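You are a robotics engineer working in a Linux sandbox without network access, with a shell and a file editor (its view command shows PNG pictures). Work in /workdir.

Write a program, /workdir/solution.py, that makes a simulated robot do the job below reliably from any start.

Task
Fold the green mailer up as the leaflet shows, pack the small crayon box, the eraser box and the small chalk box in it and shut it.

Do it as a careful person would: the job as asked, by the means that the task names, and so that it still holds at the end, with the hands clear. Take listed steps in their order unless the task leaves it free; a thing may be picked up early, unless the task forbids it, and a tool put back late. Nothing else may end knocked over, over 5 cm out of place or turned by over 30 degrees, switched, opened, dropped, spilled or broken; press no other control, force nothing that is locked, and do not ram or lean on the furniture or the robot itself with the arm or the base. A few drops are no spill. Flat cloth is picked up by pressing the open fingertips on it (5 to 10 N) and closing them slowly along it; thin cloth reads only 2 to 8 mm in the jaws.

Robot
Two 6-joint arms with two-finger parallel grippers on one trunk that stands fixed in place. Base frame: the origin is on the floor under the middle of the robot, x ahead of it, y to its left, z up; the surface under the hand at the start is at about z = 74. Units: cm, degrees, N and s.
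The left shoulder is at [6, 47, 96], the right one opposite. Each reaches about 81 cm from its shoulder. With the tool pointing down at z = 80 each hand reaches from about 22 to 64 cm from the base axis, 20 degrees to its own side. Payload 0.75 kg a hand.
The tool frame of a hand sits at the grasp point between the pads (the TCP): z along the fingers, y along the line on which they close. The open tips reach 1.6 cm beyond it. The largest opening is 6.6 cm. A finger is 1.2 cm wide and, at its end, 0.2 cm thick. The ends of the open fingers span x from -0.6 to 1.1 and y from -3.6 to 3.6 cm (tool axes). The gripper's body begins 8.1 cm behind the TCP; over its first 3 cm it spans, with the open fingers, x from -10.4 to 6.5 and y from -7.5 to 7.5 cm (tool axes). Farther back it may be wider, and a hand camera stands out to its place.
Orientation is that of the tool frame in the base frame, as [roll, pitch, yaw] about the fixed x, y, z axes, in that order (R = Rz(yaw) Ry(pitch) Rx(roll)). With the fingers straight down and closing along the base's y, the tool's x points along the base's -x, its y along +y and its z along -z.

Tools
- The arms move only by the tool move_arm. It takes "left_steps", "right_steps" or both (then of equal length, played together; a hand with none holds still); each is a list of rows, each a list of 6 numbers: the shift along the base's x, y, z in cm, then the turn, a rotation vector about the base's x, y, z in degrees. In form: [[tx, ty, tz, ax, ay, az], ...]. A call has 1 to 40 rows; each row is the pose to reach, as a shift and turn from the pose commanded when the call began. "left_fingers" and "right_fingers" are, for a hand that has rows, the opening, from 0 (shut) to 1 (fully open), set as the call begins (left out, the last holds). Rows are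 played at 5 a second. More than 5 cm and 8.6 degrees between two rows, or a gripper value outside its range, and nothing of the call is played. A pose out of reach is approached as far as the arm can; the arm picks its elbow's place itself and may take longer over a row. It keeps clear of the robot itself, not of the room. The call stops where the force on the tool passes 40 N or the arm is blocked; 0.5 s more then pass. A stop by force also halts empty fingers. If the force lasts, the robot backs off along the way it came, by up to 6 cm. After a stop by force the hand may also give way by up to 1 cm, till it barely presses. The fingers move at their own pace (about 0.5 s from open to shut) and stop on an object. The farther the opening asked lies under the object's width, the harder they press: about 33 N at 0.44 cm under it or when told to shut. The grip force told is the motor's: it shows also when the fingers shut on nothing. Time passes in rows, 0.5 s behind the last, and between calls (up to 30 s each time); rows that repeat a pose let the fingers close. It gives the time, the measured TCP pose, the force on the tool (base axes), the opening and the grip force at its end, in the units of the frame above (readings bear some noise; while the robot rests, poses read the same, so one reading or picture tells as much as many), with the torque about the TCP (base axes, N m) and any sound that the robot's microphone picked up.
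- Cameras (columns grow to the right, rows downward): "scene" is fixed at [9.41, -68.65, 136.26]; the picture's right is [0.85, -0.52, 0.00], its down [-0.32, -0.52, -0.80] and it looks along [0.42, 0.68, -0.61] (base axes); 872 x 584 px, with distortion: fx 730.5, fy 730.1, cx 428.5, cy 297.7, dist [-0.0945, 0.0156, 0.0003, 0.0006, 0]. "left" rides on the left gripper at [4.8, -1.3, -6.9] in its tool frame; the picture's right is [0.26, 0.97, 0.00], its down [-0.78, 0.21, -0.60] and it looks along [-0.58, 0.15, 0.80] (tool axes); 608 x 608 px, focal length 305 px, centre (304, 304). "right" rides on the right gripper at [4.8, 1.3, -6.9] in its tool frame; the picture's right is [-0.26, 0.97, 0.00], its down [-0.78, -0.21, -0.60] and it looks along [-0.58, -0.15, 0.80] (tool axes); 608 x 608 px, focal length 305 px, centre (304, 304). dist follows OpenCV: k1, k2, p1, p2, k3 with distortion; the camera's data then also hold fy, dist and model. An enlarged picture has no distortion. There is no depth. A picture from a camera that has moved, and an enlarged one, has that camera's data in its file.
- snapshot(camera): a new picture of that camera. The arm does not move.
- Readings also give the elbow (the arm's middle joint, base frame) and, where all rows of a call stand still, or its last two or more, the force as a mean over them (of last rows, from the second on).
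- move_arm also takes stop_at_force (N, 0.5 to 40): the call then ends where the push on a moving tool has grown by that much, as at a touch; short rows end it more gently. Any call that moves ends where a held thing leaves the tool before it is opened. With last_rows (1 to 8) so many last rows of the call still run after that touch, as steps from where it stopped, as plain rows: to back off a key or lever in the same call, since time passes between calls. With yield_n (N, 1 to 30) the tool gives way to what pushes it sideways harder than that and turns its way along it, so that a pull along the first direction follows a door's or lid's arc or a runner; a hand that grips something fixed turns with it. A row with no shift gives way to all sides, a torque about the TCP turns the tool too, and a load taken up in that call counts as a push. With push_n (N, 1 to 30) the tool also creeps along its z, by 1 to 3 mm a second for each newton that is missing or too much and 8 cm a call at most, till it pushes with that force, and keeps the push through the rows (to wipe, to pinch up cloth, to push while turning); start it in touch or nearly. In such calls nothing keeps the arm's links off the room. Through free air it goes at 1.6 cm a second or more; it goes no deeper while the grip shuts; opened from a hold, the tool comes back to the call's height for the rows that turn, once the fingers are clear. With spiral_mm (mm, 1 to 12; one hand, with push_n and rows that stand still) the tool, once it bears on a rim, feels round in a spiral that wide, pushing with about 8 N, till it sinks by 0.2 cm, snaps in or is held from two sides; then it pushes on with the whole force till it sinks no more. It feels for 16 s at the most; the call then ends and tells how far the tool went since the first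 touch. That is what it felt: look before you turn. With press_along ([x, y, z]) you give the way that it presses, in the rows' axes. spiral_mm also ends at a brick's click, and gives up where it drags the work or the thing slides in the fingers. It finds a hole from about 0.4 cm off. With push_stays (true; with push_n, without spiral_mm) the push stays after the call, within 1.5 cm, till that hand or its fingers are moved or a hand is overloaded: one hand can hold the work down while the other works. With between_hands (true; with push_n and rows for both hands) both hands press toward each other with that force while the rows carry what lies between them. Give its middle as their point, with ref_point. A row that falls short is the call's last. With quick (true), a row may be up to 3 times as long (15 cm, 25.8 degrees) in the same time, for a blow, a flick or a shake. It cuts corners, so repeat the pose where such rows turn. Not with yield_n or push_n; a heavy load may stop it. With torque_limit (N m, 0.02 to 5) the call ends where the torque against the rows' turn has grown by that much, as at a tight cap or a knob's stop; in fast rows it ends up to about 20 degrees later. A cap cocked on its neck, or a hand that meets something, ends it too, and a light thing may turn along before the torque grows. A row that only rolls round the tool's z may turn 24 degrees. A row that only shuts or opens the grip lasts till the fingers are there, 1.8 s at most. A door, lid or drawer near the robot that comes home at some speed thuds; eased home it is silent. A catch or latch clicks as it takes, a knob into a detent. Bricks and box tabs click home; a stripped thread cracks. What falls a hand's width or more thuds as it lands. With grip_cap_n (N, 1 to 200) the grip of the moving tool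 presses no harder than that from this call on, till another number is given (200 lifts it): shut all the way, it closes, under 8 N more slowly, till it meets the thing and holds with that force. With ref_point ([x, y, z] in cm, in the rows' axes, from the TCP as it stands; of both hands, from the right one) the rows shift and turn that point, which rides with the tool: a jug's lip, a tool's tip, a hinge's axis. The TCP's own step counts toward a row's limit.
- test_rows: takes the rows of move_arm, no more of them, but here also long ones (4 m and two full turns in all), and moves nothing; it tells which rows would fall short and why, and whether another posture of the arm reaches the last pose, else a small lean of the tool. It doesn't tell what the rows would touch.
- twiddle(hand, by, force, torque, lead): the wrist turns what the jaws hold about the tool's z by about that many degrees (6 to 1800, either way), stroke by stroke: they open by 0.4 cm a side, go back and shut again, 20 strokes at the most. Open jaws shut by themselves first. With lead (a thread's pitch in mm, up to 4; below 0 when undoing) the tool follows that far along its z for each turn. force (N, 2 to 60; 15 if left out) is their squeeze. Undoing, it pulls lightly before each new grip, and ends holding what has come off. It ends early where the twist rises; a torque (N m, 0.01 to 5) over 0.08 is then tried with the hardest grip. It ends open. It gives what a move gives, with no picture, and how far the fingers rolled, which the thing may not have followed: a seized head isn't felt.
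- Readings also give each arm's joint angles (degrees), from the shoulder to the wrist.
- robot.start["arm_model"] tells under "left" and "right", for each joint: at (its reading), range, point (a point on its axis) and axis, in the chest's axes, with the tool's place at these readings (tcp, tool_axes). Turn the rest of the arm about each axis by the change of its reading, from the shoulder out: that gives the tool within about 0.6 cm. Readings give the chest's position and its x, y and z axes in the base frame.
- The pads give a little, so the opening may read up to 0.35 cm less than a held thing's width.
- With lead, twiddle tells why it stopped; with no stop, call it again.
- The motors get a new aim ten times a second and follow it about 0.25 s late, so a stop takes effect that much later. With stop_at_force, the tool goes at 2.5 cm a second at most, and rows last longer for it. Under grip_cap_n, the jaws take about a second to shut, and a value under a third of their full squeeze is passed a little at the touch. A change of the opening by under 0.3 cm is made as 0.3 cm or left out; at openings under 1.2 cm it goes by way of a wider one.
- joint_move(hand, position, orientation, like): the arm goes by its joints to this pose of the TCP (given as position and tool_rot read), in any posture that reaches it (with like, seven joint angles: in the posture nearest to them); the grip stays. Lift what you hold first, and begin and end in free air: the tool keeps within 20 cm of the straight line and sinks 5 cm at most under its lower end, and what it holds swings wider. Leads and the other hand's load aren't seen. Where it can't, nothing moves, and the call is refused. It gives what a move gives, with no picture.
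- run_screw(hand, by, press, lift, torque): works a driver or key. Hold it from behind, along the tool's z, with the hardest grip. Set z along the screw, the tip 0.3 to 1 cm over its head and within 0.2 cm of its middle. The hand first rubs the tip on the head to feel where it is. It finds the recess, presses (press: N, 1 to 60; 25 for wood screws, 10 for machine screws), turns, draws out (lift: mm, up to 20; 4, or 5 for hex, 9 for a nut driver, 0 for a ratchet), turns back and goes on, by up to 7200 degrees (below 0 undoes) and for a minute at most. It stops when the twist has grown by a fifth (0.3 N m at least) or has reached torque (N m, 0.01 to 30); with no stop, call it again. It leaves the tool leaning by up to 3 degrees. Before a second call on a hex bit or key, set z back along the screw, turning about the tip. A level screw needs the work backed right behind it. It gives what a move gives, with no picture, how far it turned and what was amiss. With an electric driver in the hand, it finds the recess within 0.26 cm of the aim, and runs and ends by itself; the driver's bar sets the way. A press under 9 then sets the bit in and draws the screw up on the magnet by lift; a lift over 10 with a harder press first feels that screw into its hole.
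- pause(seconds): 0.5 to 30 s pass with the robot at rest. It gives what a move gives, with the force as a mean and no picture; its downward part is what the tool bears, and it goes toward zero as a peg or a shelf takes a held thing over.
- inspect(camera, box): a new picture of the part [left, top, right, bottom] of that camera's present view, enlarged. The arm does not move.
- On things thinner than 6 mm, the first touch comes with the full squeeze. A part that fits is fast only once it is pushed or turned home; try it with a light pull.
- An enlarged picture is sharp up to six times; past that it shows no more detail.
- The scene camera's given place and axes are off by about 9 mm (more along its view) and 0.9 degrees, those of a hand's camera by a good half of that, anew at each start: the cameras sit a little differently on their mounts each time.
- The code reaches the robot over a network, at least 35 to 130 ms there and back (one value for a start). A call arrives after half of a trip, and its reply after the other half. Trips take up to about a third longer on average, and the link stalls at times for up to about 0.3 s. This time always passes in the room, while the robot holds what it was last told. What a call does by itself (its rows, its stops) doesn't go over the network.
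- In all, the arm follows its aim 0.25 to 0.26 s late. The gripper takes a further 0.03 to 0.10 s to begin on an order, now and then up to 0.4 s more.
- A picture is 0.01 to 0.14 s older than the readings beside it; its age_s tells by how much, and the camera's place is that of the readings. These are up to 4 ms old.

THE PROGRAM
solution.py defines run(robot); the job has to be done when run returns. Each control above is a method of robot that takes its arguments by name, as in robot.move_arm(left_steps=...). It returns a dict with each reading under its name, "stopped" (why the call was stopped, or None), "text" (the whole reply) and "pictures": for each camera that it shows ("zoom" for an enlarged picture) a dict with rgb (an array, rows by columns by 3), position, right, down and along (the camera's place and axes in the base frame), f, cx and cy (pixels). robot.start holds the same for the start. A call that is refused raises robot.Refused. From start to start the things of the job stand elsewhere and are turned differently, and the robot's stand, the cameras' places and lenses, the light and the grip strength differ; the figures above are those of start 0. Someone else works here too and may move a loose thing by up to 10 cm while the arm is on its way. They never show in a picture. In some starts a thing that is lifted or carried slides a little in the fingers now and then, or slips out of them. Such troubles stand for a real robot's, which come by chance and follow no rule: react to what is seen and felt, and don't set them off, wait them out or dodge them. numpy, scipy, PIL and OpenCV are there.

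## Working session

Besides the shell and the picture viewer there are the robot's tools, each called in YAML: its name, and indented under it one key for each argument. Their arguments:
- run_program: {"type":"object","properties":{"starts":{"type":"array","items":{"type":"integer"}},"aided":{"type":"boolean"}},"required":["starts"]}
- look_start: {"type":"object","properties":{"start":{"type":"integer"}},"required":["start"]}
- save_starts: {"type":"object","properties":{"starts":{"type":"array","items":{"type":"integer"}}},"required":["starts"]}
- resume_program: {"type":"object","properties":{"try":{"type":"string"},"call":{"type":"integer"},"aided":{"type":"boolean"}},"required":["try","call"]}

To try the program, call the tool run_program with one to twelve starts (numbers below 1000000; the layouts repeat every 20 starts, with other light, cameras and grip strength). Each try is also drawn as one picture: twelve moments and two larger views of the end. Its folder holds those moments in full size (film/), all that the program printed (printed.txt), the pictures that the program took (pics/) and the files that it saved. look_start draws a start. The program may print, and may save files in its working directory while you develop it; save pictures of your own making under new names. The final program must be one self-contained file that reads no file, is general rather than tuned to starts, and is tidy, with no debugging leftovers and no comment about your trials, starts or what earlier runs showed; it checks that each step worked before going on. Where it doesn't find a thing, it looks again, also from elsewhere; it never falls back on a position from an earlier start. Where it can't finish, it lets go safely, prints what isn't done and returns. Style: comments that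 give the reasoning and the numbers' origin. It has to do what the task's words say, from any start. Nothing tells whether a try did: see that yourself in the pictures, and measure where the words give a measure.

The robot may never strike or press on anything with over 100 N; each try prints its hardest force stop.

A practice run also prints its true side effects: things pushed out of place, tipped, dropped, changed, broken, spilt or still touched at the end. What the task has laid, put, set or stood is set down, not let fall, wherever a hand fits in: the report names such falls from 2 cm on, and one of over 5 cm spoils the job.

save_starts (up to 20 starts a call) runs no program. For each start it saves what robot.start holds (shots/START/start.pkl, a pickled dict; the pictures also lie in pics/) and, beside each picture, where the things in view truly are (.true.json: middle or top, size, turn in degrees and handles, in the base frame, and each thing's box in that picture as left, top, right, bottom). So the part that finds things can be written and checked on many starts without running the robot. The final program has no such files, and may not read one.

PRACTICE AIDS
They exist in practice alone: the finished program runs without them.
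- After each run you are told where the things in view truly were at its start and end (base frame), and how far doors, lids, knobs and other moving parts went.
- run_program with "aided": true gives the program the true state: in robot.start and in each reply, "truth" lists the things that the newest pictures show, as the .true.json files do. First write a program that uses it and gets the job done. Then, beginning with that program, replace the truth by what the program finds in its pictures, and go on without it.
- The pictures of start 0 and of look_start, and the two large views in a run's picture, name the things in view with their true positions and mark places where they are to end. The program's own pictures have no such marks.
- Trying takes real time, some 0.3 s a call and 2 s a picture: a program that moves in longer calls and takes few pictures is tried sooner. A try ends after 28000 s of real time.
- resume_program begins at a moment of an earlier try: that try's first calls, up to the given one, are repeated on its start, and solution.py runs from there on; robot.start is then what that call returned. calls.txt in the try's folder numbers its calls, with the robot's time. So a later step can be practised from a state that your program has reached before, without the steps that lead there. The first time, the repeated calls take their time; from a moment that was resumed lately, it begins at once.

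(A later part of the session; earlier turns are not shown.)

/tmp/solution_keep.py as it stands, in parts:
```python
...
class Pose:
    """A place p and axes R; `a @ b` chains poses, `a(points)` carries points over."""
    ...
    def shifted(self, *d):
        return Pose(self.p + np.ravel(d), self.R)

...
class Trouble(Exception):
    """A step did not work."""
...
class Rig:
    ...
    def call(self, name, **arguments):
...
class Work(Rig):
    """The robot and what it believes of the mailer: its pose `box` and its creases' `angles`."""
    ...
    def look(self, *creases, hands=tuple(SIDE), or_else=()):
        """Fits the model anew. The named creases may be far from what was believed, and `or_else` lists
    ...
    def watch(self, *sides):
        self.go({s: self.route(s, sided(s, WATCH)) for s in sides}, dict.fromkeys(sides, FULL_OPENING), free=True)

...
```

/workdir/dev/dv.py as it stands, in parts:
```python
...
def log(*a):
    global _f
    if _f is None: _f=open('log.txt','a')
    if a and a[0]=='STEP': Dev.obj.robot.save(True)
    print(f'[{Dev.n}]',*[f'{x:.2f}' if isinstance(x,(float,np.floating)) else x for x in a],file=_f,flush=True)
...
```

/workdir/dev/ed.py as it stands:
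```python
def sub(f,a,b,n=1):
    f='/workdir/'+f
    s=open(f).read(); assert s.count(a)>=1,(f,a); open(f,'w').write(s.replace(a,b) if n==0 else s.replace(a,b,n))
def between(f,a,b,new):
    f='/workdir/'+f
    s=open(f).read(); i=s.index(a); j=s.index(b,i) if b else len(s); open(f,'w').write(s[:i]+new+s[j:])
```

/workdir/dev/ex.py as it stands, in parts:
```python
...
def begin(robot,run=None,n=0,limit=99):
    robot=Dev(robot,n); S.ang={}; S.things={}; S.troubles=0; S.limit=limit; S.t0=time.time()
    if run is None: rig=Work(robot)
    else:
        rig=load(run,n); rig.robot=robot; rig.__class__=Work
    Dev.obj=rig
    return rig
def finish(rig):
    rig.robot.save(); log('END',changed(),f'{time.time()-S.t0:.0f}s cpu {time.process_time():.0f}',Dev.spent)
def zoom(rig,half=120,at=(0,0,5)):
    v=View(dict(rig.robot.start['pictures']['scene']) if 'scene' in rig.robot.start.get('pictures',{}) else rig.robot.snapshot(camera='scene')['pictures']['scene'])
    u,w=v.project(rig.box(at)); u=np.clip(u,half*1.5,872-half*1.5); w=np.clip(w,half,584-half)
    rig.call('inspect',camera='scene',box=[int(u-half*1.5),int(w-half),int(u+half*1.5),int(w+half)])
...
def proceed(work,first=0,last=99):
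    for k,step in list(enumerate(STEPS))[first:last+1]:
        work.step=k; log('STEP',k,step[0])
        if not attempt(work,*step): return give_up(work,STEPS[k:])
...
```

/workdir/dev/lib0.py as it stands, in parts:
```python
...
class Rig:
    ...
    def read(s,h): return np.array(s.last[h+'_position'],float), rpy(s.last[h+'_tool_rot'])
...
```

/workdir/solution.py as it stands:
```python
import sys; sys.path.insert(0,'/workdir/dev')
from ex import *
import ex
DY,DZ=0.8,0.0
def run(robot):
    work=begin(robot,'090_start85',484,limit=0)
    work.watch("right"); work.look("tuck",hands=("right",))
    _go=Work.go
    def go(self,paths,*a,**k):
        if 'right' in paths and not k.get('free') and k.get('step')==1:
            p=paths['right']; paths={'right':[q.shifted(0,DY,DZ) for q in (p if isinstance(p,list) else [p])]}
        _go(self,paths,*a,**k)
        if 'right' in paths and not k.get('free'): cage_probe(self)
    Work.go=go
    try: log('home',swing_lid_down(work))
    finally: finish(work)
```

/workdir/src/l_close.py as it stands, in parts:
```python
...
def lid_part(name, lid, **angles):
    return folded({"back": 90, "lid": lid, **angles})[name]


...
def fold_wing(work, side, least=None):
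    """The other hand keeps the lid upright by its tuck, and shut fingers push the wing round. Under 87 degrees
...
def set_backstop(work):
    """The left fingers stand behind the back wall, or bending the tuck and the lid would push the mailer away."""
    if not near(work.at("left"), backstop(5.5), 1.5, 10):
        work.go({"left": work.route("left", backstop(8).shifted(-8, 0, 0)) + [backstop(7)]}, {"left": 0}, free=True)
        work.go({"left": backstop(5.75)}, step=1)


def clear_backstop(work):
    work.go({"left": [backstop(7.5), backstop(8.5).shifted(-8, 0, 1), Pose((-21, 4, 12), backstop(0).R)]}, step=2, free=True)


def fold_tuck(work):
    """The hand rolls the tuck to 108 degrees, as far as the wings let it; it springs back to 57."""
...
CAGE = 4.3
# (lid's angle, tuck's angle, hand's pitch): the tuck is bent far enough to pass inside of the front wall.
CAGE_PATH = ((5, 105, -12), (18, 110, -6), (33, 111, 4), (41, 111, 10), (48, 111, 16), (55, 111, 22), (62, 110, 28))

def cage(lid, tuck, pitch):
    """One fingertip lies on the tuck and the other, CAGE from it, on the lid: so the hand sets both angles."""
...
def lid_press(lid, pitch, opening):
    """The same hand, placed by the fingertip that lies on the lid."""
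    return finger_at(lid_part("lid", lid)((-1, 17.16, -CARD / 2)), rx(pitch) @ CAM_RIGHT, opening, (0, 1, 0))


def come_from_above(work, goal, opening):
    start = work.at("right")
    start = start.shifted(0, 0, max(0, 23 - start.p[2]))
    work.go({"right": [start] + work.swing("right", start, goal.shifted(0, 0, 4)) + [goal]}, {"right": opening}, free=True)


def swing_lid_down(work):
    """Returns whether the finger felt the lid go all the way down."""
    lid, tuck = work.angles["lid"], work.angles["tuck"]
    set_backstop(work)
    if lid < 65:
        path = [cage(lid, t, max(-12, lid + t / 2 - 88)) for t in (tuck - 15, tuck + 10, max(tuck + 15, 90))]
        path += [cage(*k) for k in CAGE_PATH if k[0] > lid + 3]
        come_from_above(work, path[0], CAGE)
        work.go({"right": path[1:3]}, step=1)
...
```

```bash
cd /workdir; cat > /tmp/e.py <<'EOF'
from ed import *
s=open('/workdir/src/l_close.py').read()
i=s.index('def swing_lid_down')
s=s[:i]+'''def lead_tuck_in(work, inward):
    """The caged lid goes down till its tuck is inside of the front wall, and back if it is held up on the way.
    That allows for errors of 0.5 cm toward the front and 0.8 toward the back; `inward` is a shift toward the back."""
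    lid, tuck = work.angles["lid"], work.angles["tuck"]
    path = [cage(lid, t, max(-12, lid + t / 2 - 88)) for t in (tuck - 15, tuck + 10, max(tuck + 15, 90))]
    path += [cage(*k) for k in CAGE_PATH if k[0] > lid + 3] + [lid_press(72, 24, CAGE)]
    path = [pose.shifted(0, inward, 0) for pose in path]
    come_from_above(work, path[0], CAGE)
    work.go({"right": path[1:3]}, step=1)
    for k in range(3, len(path)):
        before = work.lag("right", 3)
        work.go({"right": path[k]}, step=1)
        lag = work.lag("right", 3)
        # The creases hold the hand back by up to 1.2 cm; a wing that has landed on a side wall by more.
        # Over the last stretch the lag eases, unless the tuck lands on the front wall: then it grows by 1 cm.
        if np.linalg.norm(lag) > 1.8 or k == len(path) - 1 and np.sum((before - lag)[1:]) > 0.4:
            work.go({"right": path[k - 1::-1] + [path[0].shifted(0, 0, 6)]}, step=2, free=True)
            return False
    return True


def press_lid_home(work):
    """The front wall now keeps the tuck in, so the finger that did so leaves: over the wall and round the lid's edge."""
    work.go({"right": lid_press(80, 9, 4.8)}, {"right": 4.8}, step=1)
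    level = lid_press(91, -15, 5.8)
    work.go({"right": [lid_press(88, -5, 5.8), level]}, {"right": 5.8}, step=1)
    # The tuck's edge meets the bottom 3 degrees beyond level, so the lid can't be pressed in too far: the finger
    # presses on till it no longer follows, at about 15 N. A tuck or wing that stands on a box keeps it 0.8 cm higher.
    for deeper in (0.7, 0.3, 0.3, 0.3, 0.3):
        before = work.tip("right").p[2]
        work.go({"right": work.at("right").shifted(0, 0, -deeper)}, step=0.5, rest=5)
        if before - work.tip("right").p[2] < 0.4 * deeper:
            break
    home = work.tip("right").p[2] < level.p[2] + 0.3
    log("press", work.tip("right").p[2] - level.p[2])
    work.go({"right": [work.at("right").shifted(0, 0, z) for z in (1.5, 9)]}, step=1.5, free=True)
    work.angles.update(lid=90, tuck=91)
    return home


def shut_lid(work):
    """The lid has to be felt to go home, and be seen to stay there: from 85 degrees on the walls hide its outline.
    It springs back by about 33 degrees, so if it is found upright again, a wing held it up and not the tuck."""
    for least, inward in ((88, 0), (92, 0.4), (96, 0.7)):
        if work.angles["lid"] < 12:
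            fold_tuck(work)
        set_backstop(work)
        if work.angles["lid"] > 65:
            come_from_above(work, lid_press(55, 9, 4.8), 4.8)
        home = (work.angles["lid"] > 65 or lead_tuck_in(work, inward)) and press_lid_home(work)
        clear_backstop(work)
        work.watch(*SIDE)
        work.call("pause", seconds=5)
        work.look("lid", "tuck", or_else=[dict(lid=45, tuck=55), dict(lid=25, tuck=70), dict(lid=3, tuck=70)])
        if home and work.angles["lid"] > 83.5:
            return
        for side in SIDE if work.angles["lid"] < 12 else ():
            fold_wing(work, side, least)
    raise Trouble("the lid does not stay shut")
'''
open('/workdir/src/l_close.py','w').write(s)
EOF
dev/py /tmp/e.py
cat > dev/h_cage.py <<'EOF'
import sys; sys.path.insert(0,'/workdir/dev')
from ex import *
import ex, l_close
DY,DZ,FIRST=0.0,0.0,False
def run(robot):
    work=begin(robot,'090_start85',484,limit=1)
    work.watch("right"); work.look("tuck",hands=("right",))
    _go=Work.go; on=[True]
    def go(self,paths,*a,**k):
        if on[0] and 'right' in paths and not k.get('free') and k.get('step')==1 and not self.holding:
            p=paths['right']; paths={'right':[q.shifted(0,DY,DZ) for q in (p if isinstance(p,list) else [p])]}
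        if FIRST and len(paths)==2: on[0]=False
        _go(self,paths,*a,**k)
    Work.go=go
    try: proceed(work,14,14)
    except SystemExit: pass
    zoom(work,80); finish(work)
EOF
sed 's/^DY,DZ,FIRST=.*/DY,DZ,FIRST=-0.6,0.5,False/' dev/h_cage.py > solution.py
```

```text
(no output)
```

resume_program:
  try: "090_start85"
  call: 484
  aided: true

```text
start 85: the program ran to its end; ended at 1016 s after 26 calls; force stops 0; side effects: none; picture: runs/095_start85/film.png
truly, at the start (base frame, cm): green mailer middle [39.0, -13.7, 74.1], turned -60.0 degrees; small crayon box middle [53.8, 33.5, 75.2], turned -33.0 degrees; green mailer inside top [39.3, -13.5, 74.3], turned -60.0 degrees; eraser box middle [48.7, 26.5, 75.2], turned -33.0 degrees; small chalk box middle [44.0, 20.1, 75.2], turned -33.0 degrees; green mailer front wall middle [32.1, -17.7, 74.1], turned to 0.0 degrees (shut 90.0, open 0.0); green mailer left outer wall middle [32.8, -3.1, 74.1], turned to -0.0 degrees (shut 90.0, open 0.0); green mailer left front ear middle [26.5, -8.0, 74.1], turned to -0.0 degrees (shut 90.0, open 0.0); green mailer left wall top middle [31.1, -0.3, 74.1], turned to -0.0 degrees (shut 90.0, open 0.0); green mailer back wall middle [45.9, -9.6, 74.1], turned to -0.0 degrees (shut 90.0, open 0.0); green mailer left back ear middle [40.1, 0.0, 74.1], turned to 0.0 degrees (shut 90.0, open 0.0); green mailer left inner wall middle [29.5, 2.4, 74.1], turned to -0.0 degrees (shut 90.0, open 0.0); supply tray middle [48.7, 26.5, 74.5], turned -36.0 degrees; green mailer right front ear middle [37.8, -27.4, 74.1], turned to -0.0 degrees (shut 90.0, open 0.0); green mailer right outer wall middle [45.2, -24.2, 74.1], turned to -0.0 degrees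 (shut 90.0, open 0.0); green mailer lid middle [52.7, -5.6, 74.1], turned to -0.0 degrees (shut 90.0, open 0.0)
truly, at the end (base frame, cm): green mailer middle [34.0, -10.5, 74.1], turned -71.0 degrees; green mailer right wall top middle [36.8, -19.0, 79.9], turned to 93.3 degrees (shut 90.0, open 0.0); green mailer left wall top middle [31.1, -1.9, 79.9], turned to 93.6 degrees (shut 90.0, open 0.0); green mailer right outer wall middle [36.9, -19.3, 77.1], turned to 89.5 degrees (shut 90.0, open 0.0); green mailer left outer wall middle [31.0, -1.6, 77.1], turned to 89.5 degrees (shut 90.0, open 0.0); green mailer right inner wall middle [36.7, -18.7, 77.1], turned to 86.0 degrees (shut 90.0, open 0.0); green mailer right lid wing middle [36.6, -18.1, 77.6], turned to 93.2 degrees (shut 90.0, open 0.0); green mailer right front ear middle [34.0, -19.9, 76.9], turned to 89.4 degrees (shut 90.0, open 0.0); green mailer left inner wall middle [31.2, -2.3, 77.1], turned to 85.7 degrees (shut 90.0, open 0.0); green mailer left lid wing middle [31.5, -2.7, 77.6], turned to 91.4 degrees (shut 90.0, open 0.0); green mailer left front ear middle [28.3, -2.9, 76.9], turned to 89.4 degrees (shut 90.0, open 0.0); green mailer lid middle [34.0, -10.5, 79.7], turned to 91.4 degrees (shut 90.0, open 0.0); green mailer back wall middle [38.8, -8.8, 77.1], turned to 91.2 degrees (shut 90.0, open 0.0); green mailer tuck flap middle [29.3, -12.0, 76.9], turned to 88.1 degrees (shut 90.0, open 0.0); green mailer front wall middle [29.0, -12.1, 77.0], turned to 89.2 degrees (shut 90.0, open 0.0); day cup middle [46.0, -52.4, 75.5], turned -90.0 degrees
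truly, parts that move: green mailer front wall turns from 90 (shut) to 0 (open) degrees: 0 at the start, 0 to 89.8 on the way, 89.2 at the end; green mailer left outer wall turns from 90 (shut) to 0 (open) degrees: -0 at the start, -0 to 89.5 on the way, 89.5 at the end; green mailer left front ear turns from 90 (shut) to 0 (open) degrees: -0 at the start, -0 to 89.4 on the way, 89.4 at the end; green mailer left wall top turns from 90 (shut) to 0 (open) degrees: -0 at the start, -0 to 93.8 on the way, 93.6 at the end; green mailer back wall turns from 90 (shut) to 0 (open) degrees: -0 at the start, -0 to 91.3 on the way, 91.2 at the end; green mailer left back ear turns from 90 (shut) to 0 (open) degrees: 0 at the start, 0 to 89.5 on the way, 89.5 at the end; green mailer left inner wall turns from 90 (shut) to 0 (open) degrees: -0 at the start, -0 to 85.7 on the way, 85.7 at the end; green mailer right front ear turns from 90 (shut) to 0 (open) degrees: -0 at the start, -0 to 89.4 on the way, 89.4 at the end
```

```bash
cd /workdir; dev/lg 200
```

```text
095_start85
[485] watch:103 front=90 back=90 tuck=58 earBL=89 outerL=90 topL=94 innerL=86 wingL=91 innerR=86 wingR=93 mailer(34.0,-10.4,74.1,-72,0)
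[487] LOOK run:7 2 374 0.91 moved [0.1 -0.6] 0 off [-0.57 -0.27] 0.3 {'tuck': (59, 58), 'topL': (83, 94), 'innerL': (93, 86)}
[487] STEP 14 shut the lid
[488] come_from_above:104 earFL=89
[489] lead_tuck_in:115 r e[0.1 0.2 0] F[-2 5 3] w4.3 tuck=76
[490] lead_tuck_in:118 r e[0.1 0.2 -0.1] F[-3 6 3] w4.3 lid=7 tuck=96
[491] lead_tuck_in:118 r e[0.1 0.2 -0.1] F[-3 5 4] w4.28 lid=16 tuck=103
[492] lead_tuck_in:118 r e[0.1 0.3 0.1] F[-2 3 1] w4.24 lid=29
[493] lead_tuck_in:118 r e[0 0.3 0.1] F[-2 3 4] w4.28 lid=36
[494] lead_tuck_in:118 r e[0 0.2 0] F[-2 1 3] w4.28 lid=44
[495] lead_tuck_in:118 r e[-0.1 0.1 -0.2] F[-1 2 3] w4.26 lid=53
[496] lead_tuck_in:118 r e[-0.1 0.1 -0.1] F[-1 -1 6] w4.26 lid=59
[497] lead_tuck_in:118 r e[-0.1 0.3 -0.2] F[2 -4 5] w4.32 lid=68
[498] press_lid_home:130 r e[0 0.4 -0.2] F[2 -2 4] w4.88 lid=75
[499] press_lid_home:132 r e[0.1 0.4 -0.4] F[1 -3 4] w5.76 lid=87 tuck=92
[500] press_lid_home:137 r e[0.1 0.5 -0.1] F[-1 2 11] w5.72 lid=91 tuck=88
[501] press_lid_home:137 r e[0.1 0.5 0.2] F[1 -1 14] w5.68 
[501] press -0.30
[503] clear_backstop:60 topR=93
[504] watch:103 outerR=90
[508] LOOK shut_lid:160 3 974 0.99 [954, 964, 964, 964] moved [0 -0.1] 0 off [-0.68 -0.23] -0.7 {'lid': (86, 91), 'tuck': (83, 88), 'topL': (82, 94), 'innerL': (93, 86), 'topR': (75, 93), 'innerR': (9
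[510] END earFR=89 99s cpu 3 {'move_arm': array([18 , 82.01]), 'snapshot': array([6 , 9.64]), 'pause': array([1 , 2.92]), 'inspect': array([1 , 1.34])}
```

```bash
cd /workdir; sed 's/^DY,DZ,FIRST=.*/DY,DZ,FIRST=-0.85,0.5,False/' dev/h_cage.py > solution.py
```

```text
(no output)
```

resume_program:
  try: "090_start85"
  call: 484
  aided: true

```text
start 85: the program ran to its end; ended at 1248 s after 118 calls; force stops 0; side effects: none; picture: runs/096_start85/film.png
truly, at the start (base frame, cm): green mailer middle [39.0, -13.7, 74.1], turned -60.0 degrees; small crayon box middle [53.8, 33.5, 75.2], turned -33.0 degrees; green mailer inside top [39.3, -13.5, 74.3], turned -60.0 degrees; eraser box middle [48.7, 26.5, 75.2], turned -33.0 degrees; small chalk box middle [44.0, 20.1, 75.2], turned -33.0 degrees; green mailer front wall middle [32.1, -17.7, 74.1], turned to 0.0 degrees (shut 90.0, open 0.0); green mailer left outer wall middle [32.8, -3.1, 74.1], turned to -0.0 degrees (shut 90.0, open 0.0); green mailer left front ear middle [26.5, -8.0, 74.1], turned to -0.0 degrees (shut 90.0, open 0.0); green mailer left wall top middle [31.1, -0.3, 74.1], turned to -0.0 degrees (shut 90.0, open 0.0); green mailer back wall middle [45.9, -9.6, 74.1], turned to -0.0 degrees (shut 90.0, open 0.0); green mailer left back ear middle [40.1, 0.0, 74.1], turned to 0.0 degrees (shut 90.0, open 0.0); green mailer left inner wall middle [29.5, 2.4, 74.1], turned to -0.0 degrees (shut 90.0, open 0.0); supply tray middle [48.7, 26.5, 74.5], turned -36.0 degrees; green mailer right front ear middle [37.8, -27.4, 74.1], turned to -0.0 degrees (shut 90.0, open 0.0); green mailer right outer wall middle [45.2, -24.2, 74.1], turned to -0.0 degrees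 (shut 90.0, open 0.0); green mailer lid middle [52.7, -5.6, 74.1], turned to -0.0 degrees (shut 90.0, open 0.0)
truly, at the end (base frame, cm): green mailer middle [34.2, -9.6, 74.1], turned -68.0 degrees; small crayon box middle [34.6, -9.3, 75.1], turned 22.0 degrees; eraser box middle [37.2, -14.7, 75.1], turned 27.0 degrees; green mailer left lid wing middle [31.0, -2.1, 81.2], turned to 91.3 degrees (shut 90.0, open 0.0); green mailer left wall top middle [30.9, -1.2, 79.9], turned to 93.7 degrees (shut 90.0, open 0.0); green mailer right wall top middle [37.6, -18.0, 79.9], turned to 93.4 degrees (shut 90.0, open 0.0); green mailer right lid wing middle [37.0, -17.2, 81.2], turned to 93.4 degrees (shut 90.0, open 0.0); green mailer left outer wall middle [30.8, -0.9, 77.1], turned to 89.5 degrees (shut 90.0, open 0.0); green mailer right outer wall middle [37.7, -18.3, 77.1], turned to 89.5 degrees (shut 90.0, open 0.0); green mailer left inner wall middle [31.0, -1.5, 77.1], turned to 85.6 degrees (shut 90.0, open 0.0); green mailer right front ear middle [34.9, -19.0, 76.9], turned to 89.4 degrees (shut 90.0, open 0.0); green mailer right inner wall middle [37.4, -17.6, 77.1], turned to 85.9 degrees (shut 90.0, open 0.0); green mailer left front ear middle [28.2, -2.3, 76.9], turned to 89.4 degrees (shut 90.0, open 0.0); green mailer lid middle [35.2, -9.2, 82.9], turned to 52.6 degrees (shut 90.0, open 0.0); green mailer tuck flap middle [29.3, -11.6, 84.9], turned to 59.0 degrees (shut 90.0, open 0.0); green mailer back wall middle [39.0, -7.7, 77.1], turned to 91.1 degrees (shut 90.0, open 0.0)
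truly, parts that move: green mailer front wall turns from 90 (shut) to 0 (open) degrees: 0 at the start, 0 to 90.9 on the way, 90.6 at the end; green mailer left outer wall turns from 90 (shut) to 0 (open) degrees: -0 at the start, -0 to 89.5 on the way, 89.5 at the end; green mailer left front ear turns from 90 (shut) to 0 (open) degrees: -0 at the start, -0 to 89.5 on the way, 89.4 at the end; green mailer left wall top turns from 90 (shut) to 0 (open) degrees: -0 at the start, -0 to 93.8 on the way, 93.7 at the end; green mailer back wall turns from 90 (shut) to 0 (open) degrees: -0 at the start, -0 to 91.3 on the way, 91.1 at the end; green mailer left back ear turns from 90 (shut) to 0 (open) degrees: 0 at the start, 0 to 89.5 on the way, 89.5 at the end; green mailer left inner wall turns from 90 (shut) to 0 (open) degrees: -0 at the start, -0 to 85.6 on the way, 85.6 at the end; green mailer right front ear turns from 90 (shut) to 0 (open) degrees: -0 at the start, -0 to 89.5 on the way, 89.4 at the end
Trouble at 'shut the lid': the lid does not stay shut
Trouble at 'shut the lid': the lid does not stay shut
```

```bash
cd /workdir; dev/lg 170
```

```text
096_start85
[485] watch:103 front=90 back=90 tuck=58 earBL=89 outerL=90 topL=94 innerL=86 wingL=91 innerR=86 wingR=93 mailer(34.0,-10.4,74.1,-72,0)
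[487] LOOK run:7 2 379 0.91 moved [0.2 -0.6] 0 off [-0.56 -0.31] 0.3 {'tuck': (59, 58), 'topL': (83, 94), 'innerL': (93, 86)}
[487] STEP 14 shut the lid
[488] come_from_above:104 earFL=89
[489] lead_tuck_in:115 r e[0.1 0 -0.4] F[-3 7 3] w4.3 lid=3 tuck=82
[490] lead_tuck_in:118 r e[0.1 0.1 -0.2] F[-3 5 4] w4.32 lid=8 tuck=96
[491] lead_tuck_in:118 r e[0.1 0.3 0] F[-3 5 5] w4.36 lid=16 tuck=100
[492] lead_tuck_in:118 r e[0.1 0.2 -0.1] F[-2 2 4] w4.28 lid=32
[493] lead_tuck_in:118 r e[0 0.2 -0.1] F[-1 3 3] w4.32 lid=40
[494] lead_tuck_in:118 r e[0 0.1 -0.2] F[-2 2 5] w4.3 lid=47
[495] lead_tuck_in:118 r e[-0.1 0 -0.4] F[-2 2 2] w4.3 lid=55
[496] lead_tuck_in:118 r e[-0.1 0 -0.4] F[0 0 3] w4.28 lid=62 tuck=97
[497] lead_tuck_in:118 r e[-0.1 -0.2 -0.6] F[2 -5 2] w4.26 lid=73 tuck=85
[498] press_lid_home:130 r e[-0.1 0.1 -0.5] F[3 -3 2] w4.76 lid=78 tuck=59
[499] press_lid_home:132 r e[-0.1 0.4 -0.1] F[3 -3 7] w5.74 lid=85 tuck=52
[500] press_lid_home:137 r e[-0.1 0.5 0.4] F[1 -2 17] w5.62 tuck=44
[500] press 0.19
[501] press_lid_home:142 lid=51 tuck=48
[502] clear_backstop:60 topR=94
[503] watch:103 outerR=90
[507] LOOK shut_lid:160 3 708 0.94 [662, 662, 662, 662] moved [0 -0.3] 0 off [-0.74 -0.32] -0.3 {'lid': (50, 51), 'tuck': (48, 48), 'topL': (83, 94), 'innerL': (93, 86), 
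[509] set_backstop:56 l e[0 -0.1 -0.1] F[6 4 -4] w0.0 
[511] lead_tuck_in:115 r e[-0.1 -0.1 0.1] F[-2 3 0] w4.28 lid=54 tuck=58 earFR=90
[512] lead_tuck_in:118 r e[-0.3 -0.3 0.1] F[-2 1 0] w4.32 lid=64 tuck=76
[513] lead_tuck_in:118 r e[-0.3 -0.3 0.1] F[0 -2 2] w4.32 lid=70
[514] lead_tuck_in:118 r e[-0.2 -0.1 0] F[2 -5 2] w4.3 lid=75
[515] press_lid_home:130 r e[0 0.3 0.2] F[2 -3 1] w4.8 tuck=59
[516] press_lid_home:132 r e[0 0.4 0.2] F[2 -4 2] w5.82 lid=83
[517] press_lid_home:137 r e[0 0.4 0.5] F[0 0 9] w5.76 lid=86 tuck=50
[518] press_lid_home:137 r e[0 0.4 0.8] F[1 -1 12] w5.72 tuck=47
[518] press 0.29
[519] press_lid_home:142 lid=52 mailer(33.9,-10.3,74.1,-70,0)
[525] LOOK shut_lid:160 3 731 0.94 [688, 688, 688, 688] moved [-0.2 0.2] 1 off [-0.66 -0.27] -0.7 {'lid': (51, 52), 'tuck': (49, 47), 'topL': (82, 94), 'innerL': (93, 86)
[527] set_backstop:56 l e[0 -0.1 -0.1] F[7 4 -3] w0.0 
[529] lead_tuck_in:115 r e[-0.1 -0.2 0.1] F[-3 3 1] w4.32 lid=56 tuck=59
[530] lead_tuck_in:118 r e[-0.2 -0.4 0] F[-3 0 0] w4.36 lid=67 tuck=73 mailer(34.3,-10.0,74.2,-70,0)
[531] lead_tuck_in:118 r e[-0.3 -0.3 0] F[-3 0 1] w4.34 lid=73
[532] lead_tuck_in:118 r e[-0.3 -0.2 0.1] F[1 -6 2] w4.32 lid=77
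[533] press_lid_home:130 r e[0 0.3 0.1] F[3 -2 1] w4.84 lid=74 tuck=59
[534] press_lid_home:132 r e[0.1 0.3 0.2] F[2 -3 2] w5.84 lid=83
[535] press_lid_home:137 r e[0.1 0.3 0.5] F[0 0 9] w5.78 lid=86 tuck=50
[536] press_lid_home:137 r e[0 0.3 0.8] F[1 -1 12] w5.72 tuck=47
[536] press 0.27
[537] press_lid_home:142 lid=52
[543] LOOK shut_lid:160 3 732 0.93 [682, 682, 682, 682] moved [-0.2 0.2] 1 off [-0.69 -0.31] -0.1 {'lid': (51, 52), 'tuck': (49, 48), 'topL': (82, 94), 'innerL': (93, 86)
[543] TROUBLE the lid does not stay shut
[544] LOOK recover:165 1 291 0.97 moved [0 -0.1] 0 off [-0.8 -0.34] -0.0 {'front': (90, 91), 'back': (92, 91), 'lid': (48, 52), 'tuck': (47, 48), 'earFL': (82, 90), 'topL
[548] LOOK recover:167 3 737 0.95 moved [0 0.1] 0 off [-0.73 -0.32] -0.1 {'front': (90, 91), 'back': (92, 91), 'lid': (51, 52), 'tuck': (49, 48), 'earFL': (80, 90), 'topL
[550] set_backstop:56 l e[0.1 -0.1 -0.1] F[6 3 -2] w0.0 
[552] lead_tuck_in:115 r e[0 0 0.1] F[-3 3 -1] w4.32 tuck=60
[553] lead_tuck_in:118 r e[-0.2 -0.3 0.1] F[-3 0 0] w4.34 lid=62 tuck=77
[554] lead_tuck_in:118 r e[-0.2 -0.2 0.1] F[-1 0 1] w4.32 lid=68
[555] lead_tuck_in:118 r e[-0.2 -0.1 0] F[1 -4 2] w4.32 lid=73
[556] press_lid_home:130 r e[0 0.2 0.1] F[2 -3 1] w4.82 tuck=59
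[557] press_lid_home:132 r e[0 0.3 0.2] F[2 -3 3] w5.84 lid=82
[558] press_lid_home:137 r e[0 0.3 0.5] F[0 0 10] w5.76 lid=86 tuck=49
[559] press_lid_home:137 r e[0 0.3 0.8] F[0 -1 13] w5.72 
[559] press 0.26
[560] press_lid_home:142 lid=53
[566] LOOK shut_lid:160 3 749 0.96 [718, 715, 715, 715] moved [-0.1 0] 0 off [-0.73 -0.26] 0.1 {'lid': (51, 53), 'tuck': (49, 48), 'earFL': (80, 90), 'topL': (78, 94), 'i
[568] set_backstop:56 l e[0 -0.1 0] F[6 3 -4] w0.0 
[570] lead_tuck_in:115 r e[0 -0.1 0.1] F[-2 3 -1] w4.32 lid=56 tuck=59
[571] lead_tuck_in:118 r e[-0.2 -0.3 0] F[-4 1 0] w4.34 lid=64 tuck=77
[572] lead_tuck_in:118 r e[-0.2 -0.2 0] F[-3 0 1] w4.34 lid=70
[573] lead_tuck_in:118 r e[-0.2 -0.1 0] F[2 -5 2] w4.32 lid=75 tuck=74
[574] press_lid_home:130 r e[0.1 0.3 0.1] F[2 -2 1] w4.84 tuck=59
[575] press_lid_home:132 r e[0.1 0.5 0.6] F[3 -5 7] w5.8 lid=79
[576] press_lid_home:137 r e[0.1 0.5 1.2] F[2 -4 18] w5.7 
[576] press 0.98
[577] press_lid_home:142 lid=53
[583] LOOK shut_lid:160 3 730 0.95 [688, 688, 688, 689] moved [-0.2 0.2] 0 off [-0.74 -0.26] -0.7 {'lid': (52, 53), 'tuck': (60, 59), 'earFL': (80, 89), 'topL': (78, 94),
[585] set_backstop:56 l e[0 -0.1 -0.1] F[6 4 -4] w0.0 
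[587] lead_tuck_in:115 r e[0 -0.1 0.1] F[-3 3 0] w4.32 lid=56 tuck=62
[588] lead_tuck_in:118 r e[-0.2 -0.4 0] F[-2 1 -1] w4.36 lid=66 tuck=76 mailer(34.5,-9.4,74.1,-69,0)
[589] lead_tuck_in:118 r e[-0.2 -0.3 0.1] F[-2 1 1] w4.32 lid=72
[590] lead_tuck_in:118 r e[-0.2 -0.2 0] F[2 -6 2] w4.32 lid=77 tuck=73
[591] press_lid_home:130 r e[0.1 0.2 0.2] F[3 -2 2] w4.84 tuck=59
[592] press_lid_home:132 r e[0.1 0.4 0.6] F[3 -5 7] w5.8 lid=79
[593] press_lid_home:137 r e[0.1 0.5 1.2] F[2 -3 18] w5.7 
[593] press 0.98
[594] press_lid_home:142 lid=53
[600] LOOK shut_lid:160 3 738 0.94 [696, 696, 696, 696] moved [-0.2 0.1] 1 off [-0.67 -0.25] -0.7 {'lid': (51, 53), 'tuck': (60, 59), 'earFL': (80, 89), 'topL': (78, 94),
[600] TROUBLE the lid does not stay shut
[602] END 462s cpu 17 {'move_arm': array([86 , 386.22]), 'snapshot': array([25 , 30.86]), 'pause': array([6 , 27.38]), 'inspect': array([1 , 1.33])}
```

```bash
cd /workdir; cat > /tmp/e.py <<'EOF'
from ed import *
sub('src/l_close.py','''CAGE_PATH = ((5, 105, -12), (18, 110, -6), (33, 111, 4), (41, 111, 10), (48, 111, 16), (55, 111, 22), (62, 110, 28))''',
'''CAGE_PATH = ((5, 105, -12), (18, 110, -6), (33, 111, 4), (41, 112, 10), (47, 114, 16), (53, 116, 22), (59, 117, 28))''')
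sub('src/l_close.py','''def lead_tuck_in(work, inward):''','''def curl_tuck(work):
    """A lid that has been down with its tuck outside stays half shut, and would give way to the cage before the tuck
    does. So the side of the shut fingers first pushes the tuck's edge toward the lid's crease, to bend it for good."""
    lid, tuck = work.angles["lid"], work.angles["tuck"]
    path = [Pose(lid_part("tuck", lid - back, tuck=angle)((-1, 26.07, 0)), rx(pitch) @ CAM_RIGHT).shifted(0, -0.7, -1.4)
            for back, angle, pitch in ((0, tuck, 0), (3, max(tuck, 75), 5), (5, 100, 15), (5, 125, 24), (5, 155, 28))]
    before = path[0].shifted(0, -1.2, 0)
    come_from_above(work, before, 0)
    for pose in path:
        work.go({"right": pose}, step=1)
    work.go({"right": path[-1]}, step=1, rest=SETTING_ROWS)
    work.go({"right": path[-2::-1] + [before, before.shifted(0, 0, 6)]}, step=2, free=True)
    work.watch("right")
    work.angles["tuck"] = 82
    work.look("lid", "tuck", hands=("right",))


def lead_tuck_in(work, inward):''')
sub('src/l_close.py','''        set_backstop(work)
        if work.angles["lid"] > 65:''','''        set_backstop(work)
        if 35 < work.angles["lid"] < 65:
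            curl_tuck(work)
        if work.angles["lid"] > 65:''')
EOF
dev/py /tmp/e.py
cat > dev/h_cage.py <<'EOF'
import sys; sys.path.insert(0,'/workdir/dev')
from ex import *
import ex, l_close
ERR=[(0,0),(0,0)]
def run(robot):
    work=begin(robot,'090_start85',484,limit=0)
    work.watch("right"); work.look("tuck",hands=("right",))
    _go=Work.go; on=[0]
    def go(self,paths,*a,**k):
        if 'right' in paths and not k.get('free') and k.get('step')==1 and not self.holding:
            p=paths['right']; paths={'right':[q.shifted(0,*ERR[on[0]]) for q in (p if isinstance(p,list) else [p])]}
        if len(paths)==2: on[0]=1
        _go(self,paths,*a,**k)
    Work.go=go
    try: proceed(work,14,14)
    except SystemExit: pass
    zoom(work,80); finish(work)
EOF
sed 's/^ERR=.*/ERR=[(-1.3,0.5),(-0.6,0.3)]/' dev/h_cage.py > solution.py
```

```text
(no output)
```

resume_program:
  try: "090_start85"
  call: 484
  aided: true

```text
start 85: the program ran to its end; ended at 1179 s after 95 calls; force stops 0; side effects: none; picture: runs/097_start85/film.png
truly, at the start (base frame, cm): green mailer middle [39.0, -13.7, 74.1], turned -60.0 degrees; small crayon box middle [53.8, 33.5, 75.2], turned -33.0 degrees; green mailer inside top [39.3, -13.5, 74.3], turned -60.0 degrees; eraser box middle [48.7, 26.5, 75.2], turned -33.0 degrees; small chalk box middle [44.0, 20.1, 75.2], turned -33.0 degrees; green mailer front wall middle [32.1, -17.7, 74.1], turned to 0.0 degrees (shut 90.0, open 0.0); green mailer left outer wall middle [32.8, -3.1, 74.1], turned to -0.0 degrees (shut 90.0, open 0.0); green mailer left front ear middle [26.5, -8.0, 74.1], turned to -0.0 degrees (shut 90.0, open 0.0); green mailer left wall top middle [31.1, -0.3, 74.1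], turned to -0.0 degrees (shut 90.0, open 0.0); green mailer back wall middle [45.9, -9.6, 74.1], turned to -0.0 degrees (shut 90.0, open 0.0); green mailer left back ear middle [40.1, 0.0, 74.1], turned to 0.0 degrees (shut 90.0, open 0.0); green mailer left inner wall middle [29.5, 2.4, 74.1], turned to -0.0 degrees (shut 90.0, open 0.0); supply tray middle [48.7, 26.5, 74.5], turned -36.0 degrees; green mailer right front ear middle [37.8, -27.4, 74.1], turned to -0.0 degrees (shut 90.0, open 0.0); green mailer right outer wall middle [45.2, -24.2, 74.1], turned to -0.0 degrees (shut 90.0, open 0.0); green mailer lid middle [52.7, -5.6, 74.1], turned to -0.0 degrees (shut 90.0, open 0.0)
truly, at the end (base frame, cm): green mailer middle [34.0, -10.3, 74.1], turned -72.0 degrees; green mailer right wall top middle [36.8, -18.9, 79.9], turned to 93.4 degrees (shut 90.0, open 0.0); green mailer left wall top middle [31.3, -1.7, 79.9], turned to 93.7 degrees (shut 90.0, open 0.0); green mailer right outer wall middle [36.9, -19.2, 77.1], turned to 89.5 degrees (shut 90.0, open 0.0); green mailer left outer wall middle [31.2, -1.4, 77.1], turned to 89.5 degrees (shut 90.0, open 0.0); green mailer right inner wall middle [36.7, -18.6, 77.1], turned to 85.9 degrees (shut 90.0, open 0.0); green mailer right front ear middle [34.0, -19.8, 76.9], turned to 89.4 degrees (shut 90.0, open 0.0); green mailer right lid wing middle [36.6, -18.0, 77.6], turned to 94.2 degrees (shut 90.0, open 0.0); green mailer left inner wall middle [31.4, -2.1, 77.1], turned to 85.6 degrees (shut 90.0, open 0.0); green mailer left lid wing middle [31.6, -2.5, 77.6], turned to 91.3 degrees (shut 90.0, open 0.0); green mailer left front ear middle [28.5, -2.6, 76.9], turned to 89.4 degrees (shut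 90.0, open 0.0); green mailer lid middle [34.1, -10.3, 79.7], turned to 91.4 degrees (shut 90.0, open 0.0); green mailer back wall middle [38.9, -8.8, 77.1], turned to 91.2 degrees (shut 90.0, open 0.0); green mailer tuck flap middle [29.4, -11.8, 76.9], turned to 88.1 degrees (shut 90.0, open 0.0); green mailer front wall middle [29.1, -11.9, 77.0], turned to 89.2 degrees (shut 90.0, open 0.0); day cup middle [46.0, -52.4, 75.5], turned -90.0 degrees
truly, parts that move: green mailer front wall turns from 90 (shut) to 0 (open) degrees: 0 at the start, 0 to 89.9 on the way, 89.2 at the end; green mailer left outer wall turns from 90 (shut) to 0 (open) degrees: -0 at the start, -0 to 89.5 on the way, 89.5 at the end; green mailer left front ear turns from 90 (shut) to 0 (open) degrees: -0 at the start, -0 to 89.4 on the way, 89.4 at the end; green mailer left wall top turns from 90 (shut) to 0 (open) degrees: -0 at the start, -0 to 93.8 on the way, 93.7 at the end; green mailer back wall turns from 90 (shut) to 0 (open) degrees: -0 at the start, -0 to 91.3 on the way, 91.2 at the end; green mailer left back ear turns from 90 (shut) to 0 (open) degrees: 0 at the start, 0 to 89.4 on the way, 89.4 at the end; green mailer left inner wall turns from 90 (shut) to 0 (open) degrees: -0 at the start, -0 to 85.6 on the way, 85.6 at the end; green mailer right front ear turns from 90 (shut) to 0 (open) degrees: -0 at the start, -0 to 89.4 on the way, 89.4 at the end
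```

```bash
cd /workdir; dev/lg 150
```

```text
097_start85
[485] watch:103 front=90 back=90 tuck=58 earBL=89 outerL=90 topL=94 innerL=86 wingL=91 innerR=86 wingR=93 mailer(34.0,-10.4,74.1,-72,0)
[487] LOOK run:7 2 374 0.91 moved [0.1 -0.6] 0 off [-0.57 -0.27] 0.3 {'tuck': (59, 58), 'topL': (83, 94), 'innerL': (93, 86)}
[487] STEP 14 shut the lid
[488] come_from_above:104 earFL=89
[489] lead_tuck_in:132 r e[0.1 0.2 0.1] F[-2 5 5] w4.28 lid=4 tuck=76
[490] lead_tuck_in:135 r e[0.1 0.6 1.4] F[-1 2 13] w4.24 
[491] lead_tuck_in:135 r e[0.1 0.9 2.2] F[1 0 21] w4.22 lid=13
[492] lead_tuck_in:140 lid=-1 tuck=58
[493] clear_backstop:60 topR=94
[494] watch:103 outerR=90
[498] LOOK shut_lid:179 3 744 0.92 [683, 671, 671, 671] moved [0 -0.1] 0 off [-0.64 -0.33] -0.6 {'tuck': (58, 58), 'topL': (82, 94), 'innerL': (93, 86
[499] hold:129 earFR=89
[502] LOOK hold:129 3 773 0.89 moved [-0.1 0] 0 off [-0.71 -0.27] -0.8 {'topL': (81, 94), 'innerL': (93, 86), 'topR': (75, 94), 'innerR': (95, 86)}
[504] shut_on_card:113 r e[0 0.1 0] F[0 -1 1] w0.18 tuck=54
[505] hold:135 r e[0 0.1 0.3] F[0 -3 2] w0.2 tuck=4
[506] hold:142 r e[0 0.2 0.4] F[0 4 0] w0.2 mailer(34.8,-9.6,74.2,-101,0)
[509] LOOK fold_wing:31 2 526 0.99 moved [0.1 -0.1] 0 off [-0.83 -0.33] 0.2 {'earBL': (80, 89), 'topL': (81, 94), 'innerL': (94, 86), 'wingL': (94, 91
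[510] open_and_leave:108 r e[0 0 -0.1] F[0 1 -3] w3.5 tuck=18
[516] LOOK hold:129 3 892 0.96 moved [0.1 0.2] -1 off [-0.63 -0.44] -0.5 {'topL': (80, 94), 'innerL': (94, 86), 'topR': (74, 94), 'innerR': (96, 86)}
[518] shut_on_card:113 l e[0 0.1 -0.1] F[-3 -4 1] w0.2 
[519] hold:135 l e[0 0.3 0.5] F[-1 -4 4] w0.2 tuck=4
[520] hold:142 l e[-0.1 0.3 0.5] F[3 4 0] w0.2 tuck=1 mailer(34.0,-10.6,74.2,-76,0)
[523] LOOK fold_wing:31 2 398 0.99 moved [-0.2 0.4] 0 off [-0.74 -0.24] -0.4 {'topL': (80, 94), 'innerL': (94, 86), 'topR': (74, 94), 'innerR': (96, 8
[525] fold_wing:40 r e[0 0 -0.1] F[0 5 -1] w0.0 
[526] fold_wing:40 r e[0.1 0 0] F[1 4 -2] w0.0 wingR=96
[527] fold_wing:40 r e[0.1 0 0] F[-1 4 -1] w0.0 wingR=126
[528] fold_wing:40 r e[-0.1 -0.1 0] F[2 -5 1] w0.0 wingR=159
[529] fold_wing:41 r e[0 0 0.1] F[1 -4 0] w0.0
[530] fold_wing:43 wingR=94
[533] LOOK fold_wing:31 2 453 0.97 moved [0 0] 1 off [-0.67 -0.3] -0.3 {'topL': (79, 94), 'innerL': (94, 86), 'topR': (74, 94), 'innerR': (96, 86), 'w
[534] open_and_leave:108 l e[0 0 0.1] F[3 2 -1] w3.5 tuck=16
[540] LOOK hold:129 3 806 0.86 moved [0 -0.1] 0 off [-0.73 -0.29] 0.0 {'earFL': (78, 89), 'topL': (78, 94), 'innerL': (94, 86), 'topR': (73, 94), 'inn
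[542] shut_on_card:113 r e[0 0.2 0.1] F[1 2 3] w0.2 tuck=13
[543] hold:135 r e[0 0.3 0.4] F[1 -4 5] w0.2 tuck=4
[546] LOOK fold_tuck:69 2 501 0.99 moved [0 0.1] 0 off [-0.67 -0.26] 0.2 {'earFL': (79, 89), 'topL': (78, 94), 'innerL': (94, 86), 'topR': (73, 94), '
[548] set_backstop:56 l e[0 -0.1 -0.1] F[7 5 -3] w0.0 
[550] fold_tuck:72 r e[-0.3 -0.2 0.4] F[2 -5 7] w0.2 lid=6 tuck=101 mailer(34.4,-10.2,74.2,-72,1)
[551] fold_tuck:73 r e[-0.3 0 0] F[0 0 0] w0.2 lid=3 tuck=67
[552] open_and_leave:108 r e[0 0 0] F[0 -3 1] w2.0 tuck=58
[556] LOOK fold_tuck:77 2 445 0.93 moved [-0.2 0.3] 2 off [-0.75 -0.34] -0.6 {'tuck': (59, 58), 'earFL': (79, 89), 'topL': (77, 94), 'innerL': (94, 86
[558] lead_tuck_in:132 r e[0.2 0.1 0] F[-4 7 2] w4.3 tuck=81
[559] lead_tuck_in:135 r e[0.2 0.2 0.2] F[-4 6 3] w4.32 lid=6 tuck=96
[560] lead_tuck_in:135 r e[0.2 0.3 0.3] F[-3 5 4] w4.3 lid=15 tuck=104
[561] lead_tuck_in:135 r e[0.2 0.3 0.4] F[-3 4 3] w4.32 lid=26 tuck=107
[562] lead_tuck_in:135 r e[0.1 0.3 0.3] F[-2 3 4] w4.34 lid=34
[563] lead_tuck_in:135 r e[0.1 0.2 0.2] F[-2 3 2] w4.32 lid=41 tuck=112
[564] lead_tuck_in:135 r e[0 0.1 0.2] F[-2 2 2] w4.32 lid=48
[565] lead_tuck_in:135 r e[0 0.1 0.1] F[0 -1 3] w4.3 lid=54 tuck=115
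[566] lead_tuck_in:135 r e[0 0.2 0] F[3 -4 4] w4.32 lid=67 tuck=105
[567] press_lid_home:147 r e[0.1 0.6 0.1] F[2 -1 4] w4.86 lid=73 tuck=102
[568] press_lid_home:149 r e[0.1 0.6 0] F[3 -3 4] w5.76 lid=85 tuck=94 mailer(34.0,-10.3,74.1,-72,0)
[569] press_lid_home:154 r e[0.1 0.6 0.1] F[-1 2 7] w5.72 lid=91 tuck=88
[570] press_lid_home:154 r e[0.1 0.6 0.4] F[0 1 11] w5.68 
[570] press -0.30
[577] LOOK shut_lid:179 3 1012 0.99 [991, 1004, 1004, 1004] moved [0 -0.2] 0 off [-0.61 -0.32] -0.6 {'lid': (86, 91), 'tuck': (83, 88), 'topL': (76, 9
[579] END 456s cpu 11 {'move_arm': array([64 , 399.42]), 'snapshot': array([28 , 36.56]), 'pause': array([2 , 9.13]), 'inspect': array([1 , 1.31])}
```

```bash
cd /workdir; sed -i "s/q.shifted(0,\*ERR\[on\[0\]\]) for q/q.shifted(0,*ERR[on[0]]) if on[0] or q.p[2]<12 else q for q/" dev/h_cage.py; sed 's/^ERR=.*/ERR=[(-1.4,0.5),(-0.6,0.3)]/' dev/h_cage.py > solution.py; grep -n shifted solution.py
```

```text
11:            p=paths['right']; paths={'right':[q.shifted(0,*ERR[on[0]]) if on[0] or q.p[2]<12 else q for q in (p if isinstance(p,list) else [p])]}
```

resume_program:
  try: "090_start85"
  call: 484
  aided: true

```text
start 85: the program ran to its end; ended at 1016 s after 26 calls; force stops 0; side effects: none; picture: runs/098_start85/film.png
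truly, at the start (base frame, cm): green mailer middle [39.0, -13.7, 74.1], turned -60.0 degrees; small crayon box middle [53.8, 33.5, 75.2], turned -33.0 degrees; green mailer inside top [39.3, -13.5, 74.3], turned -60.0 degrees; eraser box middle [48.7, 26.5, 75.2], turned -33.0 degrees; small chalk box middle [44.0, 20.1, 75.2], turned -33.0 degrees; green mailer front wall middle [32.1, -17.7, 74.1], turned to 0.0 degrees (shut 90.0, open 0.0); green mailer left outer wall middle [32.8, -3.1, 74.1], turned to -0.0 degrees (shut 90.0, open 0.0); green mailer left front ear middle [26.5, -8.0, 74.1], turned to -0.0 degrees (shut 90.0, open 0.0); green mailer left wall top middle [31.1, -0.3, 74.1], turned to -0.0 degrees (shut 90.0, open 0.0); green mailer back wall middle [45.9, -9.6, 74.1], turned to -0.0 degrees (shut 90.0, open 0.0); green mailer left back ear middle [40.1, 0.0, 74.1], turned to 0.0 degrees (shut 90.0, open 0.0); green mailer left inner wall middle [29.5, 2.4, 74.1], turned to -0.0 degrees (shut 90.0, open 0.0); supply tray middle [48.7, 26.5, 74.5], turned -36.0 degrees; green mailer right front ear middle [37.8, -27.4, 74.1], turned to -0.0 degrees (shut 90.0, open 0.0); green mailer right outer wall middle [45.2, -24.2, 74.1], turned to -0.0 degrees (shut 90.0, open 0.0); green mailer lid middle [52.7, -5.6, 74.1], turned to -0.0 degrees (shut 90.0, open 0.0)
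truly, at the end (base frame, cm): green mailer middle [33.3, -10.8, 74.1], turned -72.0 degrees; green mailer right wall top middle [36.1, -19.4, 79.9], turned to 93.4 degrees (shut 90.0, open 0.0); green mailer left wall top middle [30.5, -2.2, 79.9], turned to 93.6 degrees (shut 90.0, open 0.0); green mailer right outer wall middle [36.2, -19.7, 77.1], turned to 89.5 degrees (shut 90.0, open 0.0); green mailer right inner wall middle [36.0, -19.0, 77.1], turned to 85.9 degrees (shut 90.0, open 0.0); green mailer left outer wall middle [30.4, -1.9, 77.1], turned to 89.5 degrees (shut 90.0, open 0.0); green mailer right lid wing middle [35.9, -18.5, 77.6], turned to 93.2 degrees (shut 90.0, open 0.0); green mailer right front ear middle [33.3, -20.3, 76.9], turned to 89.4 degrees (shut 90.0, open 0.0); green mailer left inner wall middle [30.6, -2.6, 77.1], turned to 85.7 degrees (shut 90.0, open 0.0); green mailer left lid wing middle [30.9, -3.0, 77.6], turned to 91.4 degrees (shut 90.0, open 0.0); green mailer left front ear middle [27.7, -3.2, 76.9], turned to 89.4 degrees (shut 90.0, open 0.0); green mailer lid middle [33.3, -10.8, 79.7], turned to 91.5 degrees (shut 90.0, open 0.0); green mailer back wall middle [38.1, -9.2, 77.1], turned to 91.2 degrees (shut 90.0, open 0.0); green mailer tuck flap middle [28.7, -12.3, 76.9], turned to 88.0 degrees (shut 90.0, open 0.0); green mailer front wall middle [28.4, -12.4, 77.0], turned to 89.2 degrees (shut 90.0, open 0.0); day cup middle [46.0, -52.4, 75.5], turned -90.0 degrees
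truly, parts that move: green mailer front wall turns from 90 (shut) to 0 (open) degrees: 0 at the start, 0 to 89.8 on the way, 89.2 at the end; green mailer left outer wall turns from 90 (shut) to 0 (open) degrees: -0 at the start, -0 to 89.5 on the way, 89.5 at the end; green mailer left front ear turns from 90 (shut) to 0 (open) degrees: -0 at the start, -0 to 89.4 on the way, 89.4 at the end; green mailer left wall top turns from 90 (shut) to 0 (open) degrees: -0 at the start, -0 to 93.8 on the way, 93.6 at the end; green mailer back wall turns from 90 (shut) to 0 (open) degrees: -0 at the start, -0 to 91.3 on the way, 91.2 at the end; green mailer left back ear turns from 90 (shut) to 0 (open) degrees: 0 at the start, 0 to 89.5 on the way, 89.5 at the end; green mailer left inner wall turns from 90 (shut) to 0 (open) degrees: -0 at the start, -0 to 85.7 on the way, 85.7 at the end; green mailer right front ear turns from 90 (shut) to 0 (open) degrees: -0 at the start, -0 to 89.4 on the way, 89.4 at the end
```

```bash
cd /workdir; dev/lg 150
```

```text
098_start85
[485] watch:103 front=90 back=90 tuck=58 earBL=89 outerL=90 topL=94 innerL=86 wingL=91 innerR=86 wingR=93 mailer(34.0,-10.4,74.1,-72,0)
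[487] LOOK run:7 2 379 0.91 moved [0.1 -0.7] 0 off [-0.58 -0.28] 0.3 {'tuck': (59, 58), 'topL': (83, 94), 'innerL': (93, 86)}
[487] STEP 14 shut the lid
[488] come_from_above:104 earFL=89
[489] lead_tuck_in:132 r e[0.1 0 -0.3] F[-3 6 4] w4.32 tuck=89
[490] lead_tuck_in:135 r e[0.1 0.1 -0.2] F[-4 5 4] w4.32 lid=8 tuck=107
[491] lead_tuck_in:135 r e[0 0.2 -0.2] F[-4 5 4] w4.32 lid=13 tuck=115
[492] lead_tuck_in:135 r e[0.2 0.5 -0.3] F[-3 4 2] w4.32 lid=28 tuck=110 mailer(33.2,-10.9,74.1,-72,0)
[493] lead_tuck_in:135 r e[0.2 0.4 -0.1] F[-1 3 4] w4.28 lid=36
[494] lead_tuck_in:135 r e[0.1 0.1 -0.2] F[-1 2 4] w4.3 lid=44
[495] lead_tuck_in:135 r e[0 0.1 -0.3] F[-2 0 2] w4.3 lid=51
[496] lead_tuck_in:135 r e[0 0.1 -0.3] F[0 0 4] w4.28 lid=58
[497] lead_tuck_in:135 r e[0 0.2 -0.4] F[2 -3 3] w4.28 lid=70 tuck=103
[498] press_lid_home:147 r e[0.1 0.4 -0.5] F[1 -2 3] w4.8 lid=78 tuck=100
[499] press_lid_home:149 r e[0.2 0.4 -0.4] F[2 -3 5] w5.8 lid=88 tuck=91
[500] press_lid_home:154 r e[0.2 0.4 -0.1] F[0 0 12] w5.72 lid=91 tuck=88
[501] press_lid_home:154 r e[0.1 0.5 0.2] F[1 -1 17] w5.68 
[501] press -0.31
[503] clear_backstop:60 topR=93
[504] watch:103 outerR=90
[508] LOOK shut_lid:179 3 953 0.98 [937, 935, 935, 937] moved [0.1 -0.8] -1 off [-0.64 -0.24] -0.2 {'lid': (87, 92), 'tuck': (82, 88), 'topL': (82, 94
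[510] END earFR=89 94s cpu 3 {'move_arm': array([18 , 74.25]), 'snapshot': array([6 , 9.7]), 'pause': array([1 , 6.14]), 'inspect': array([1 , 1.34])}
```

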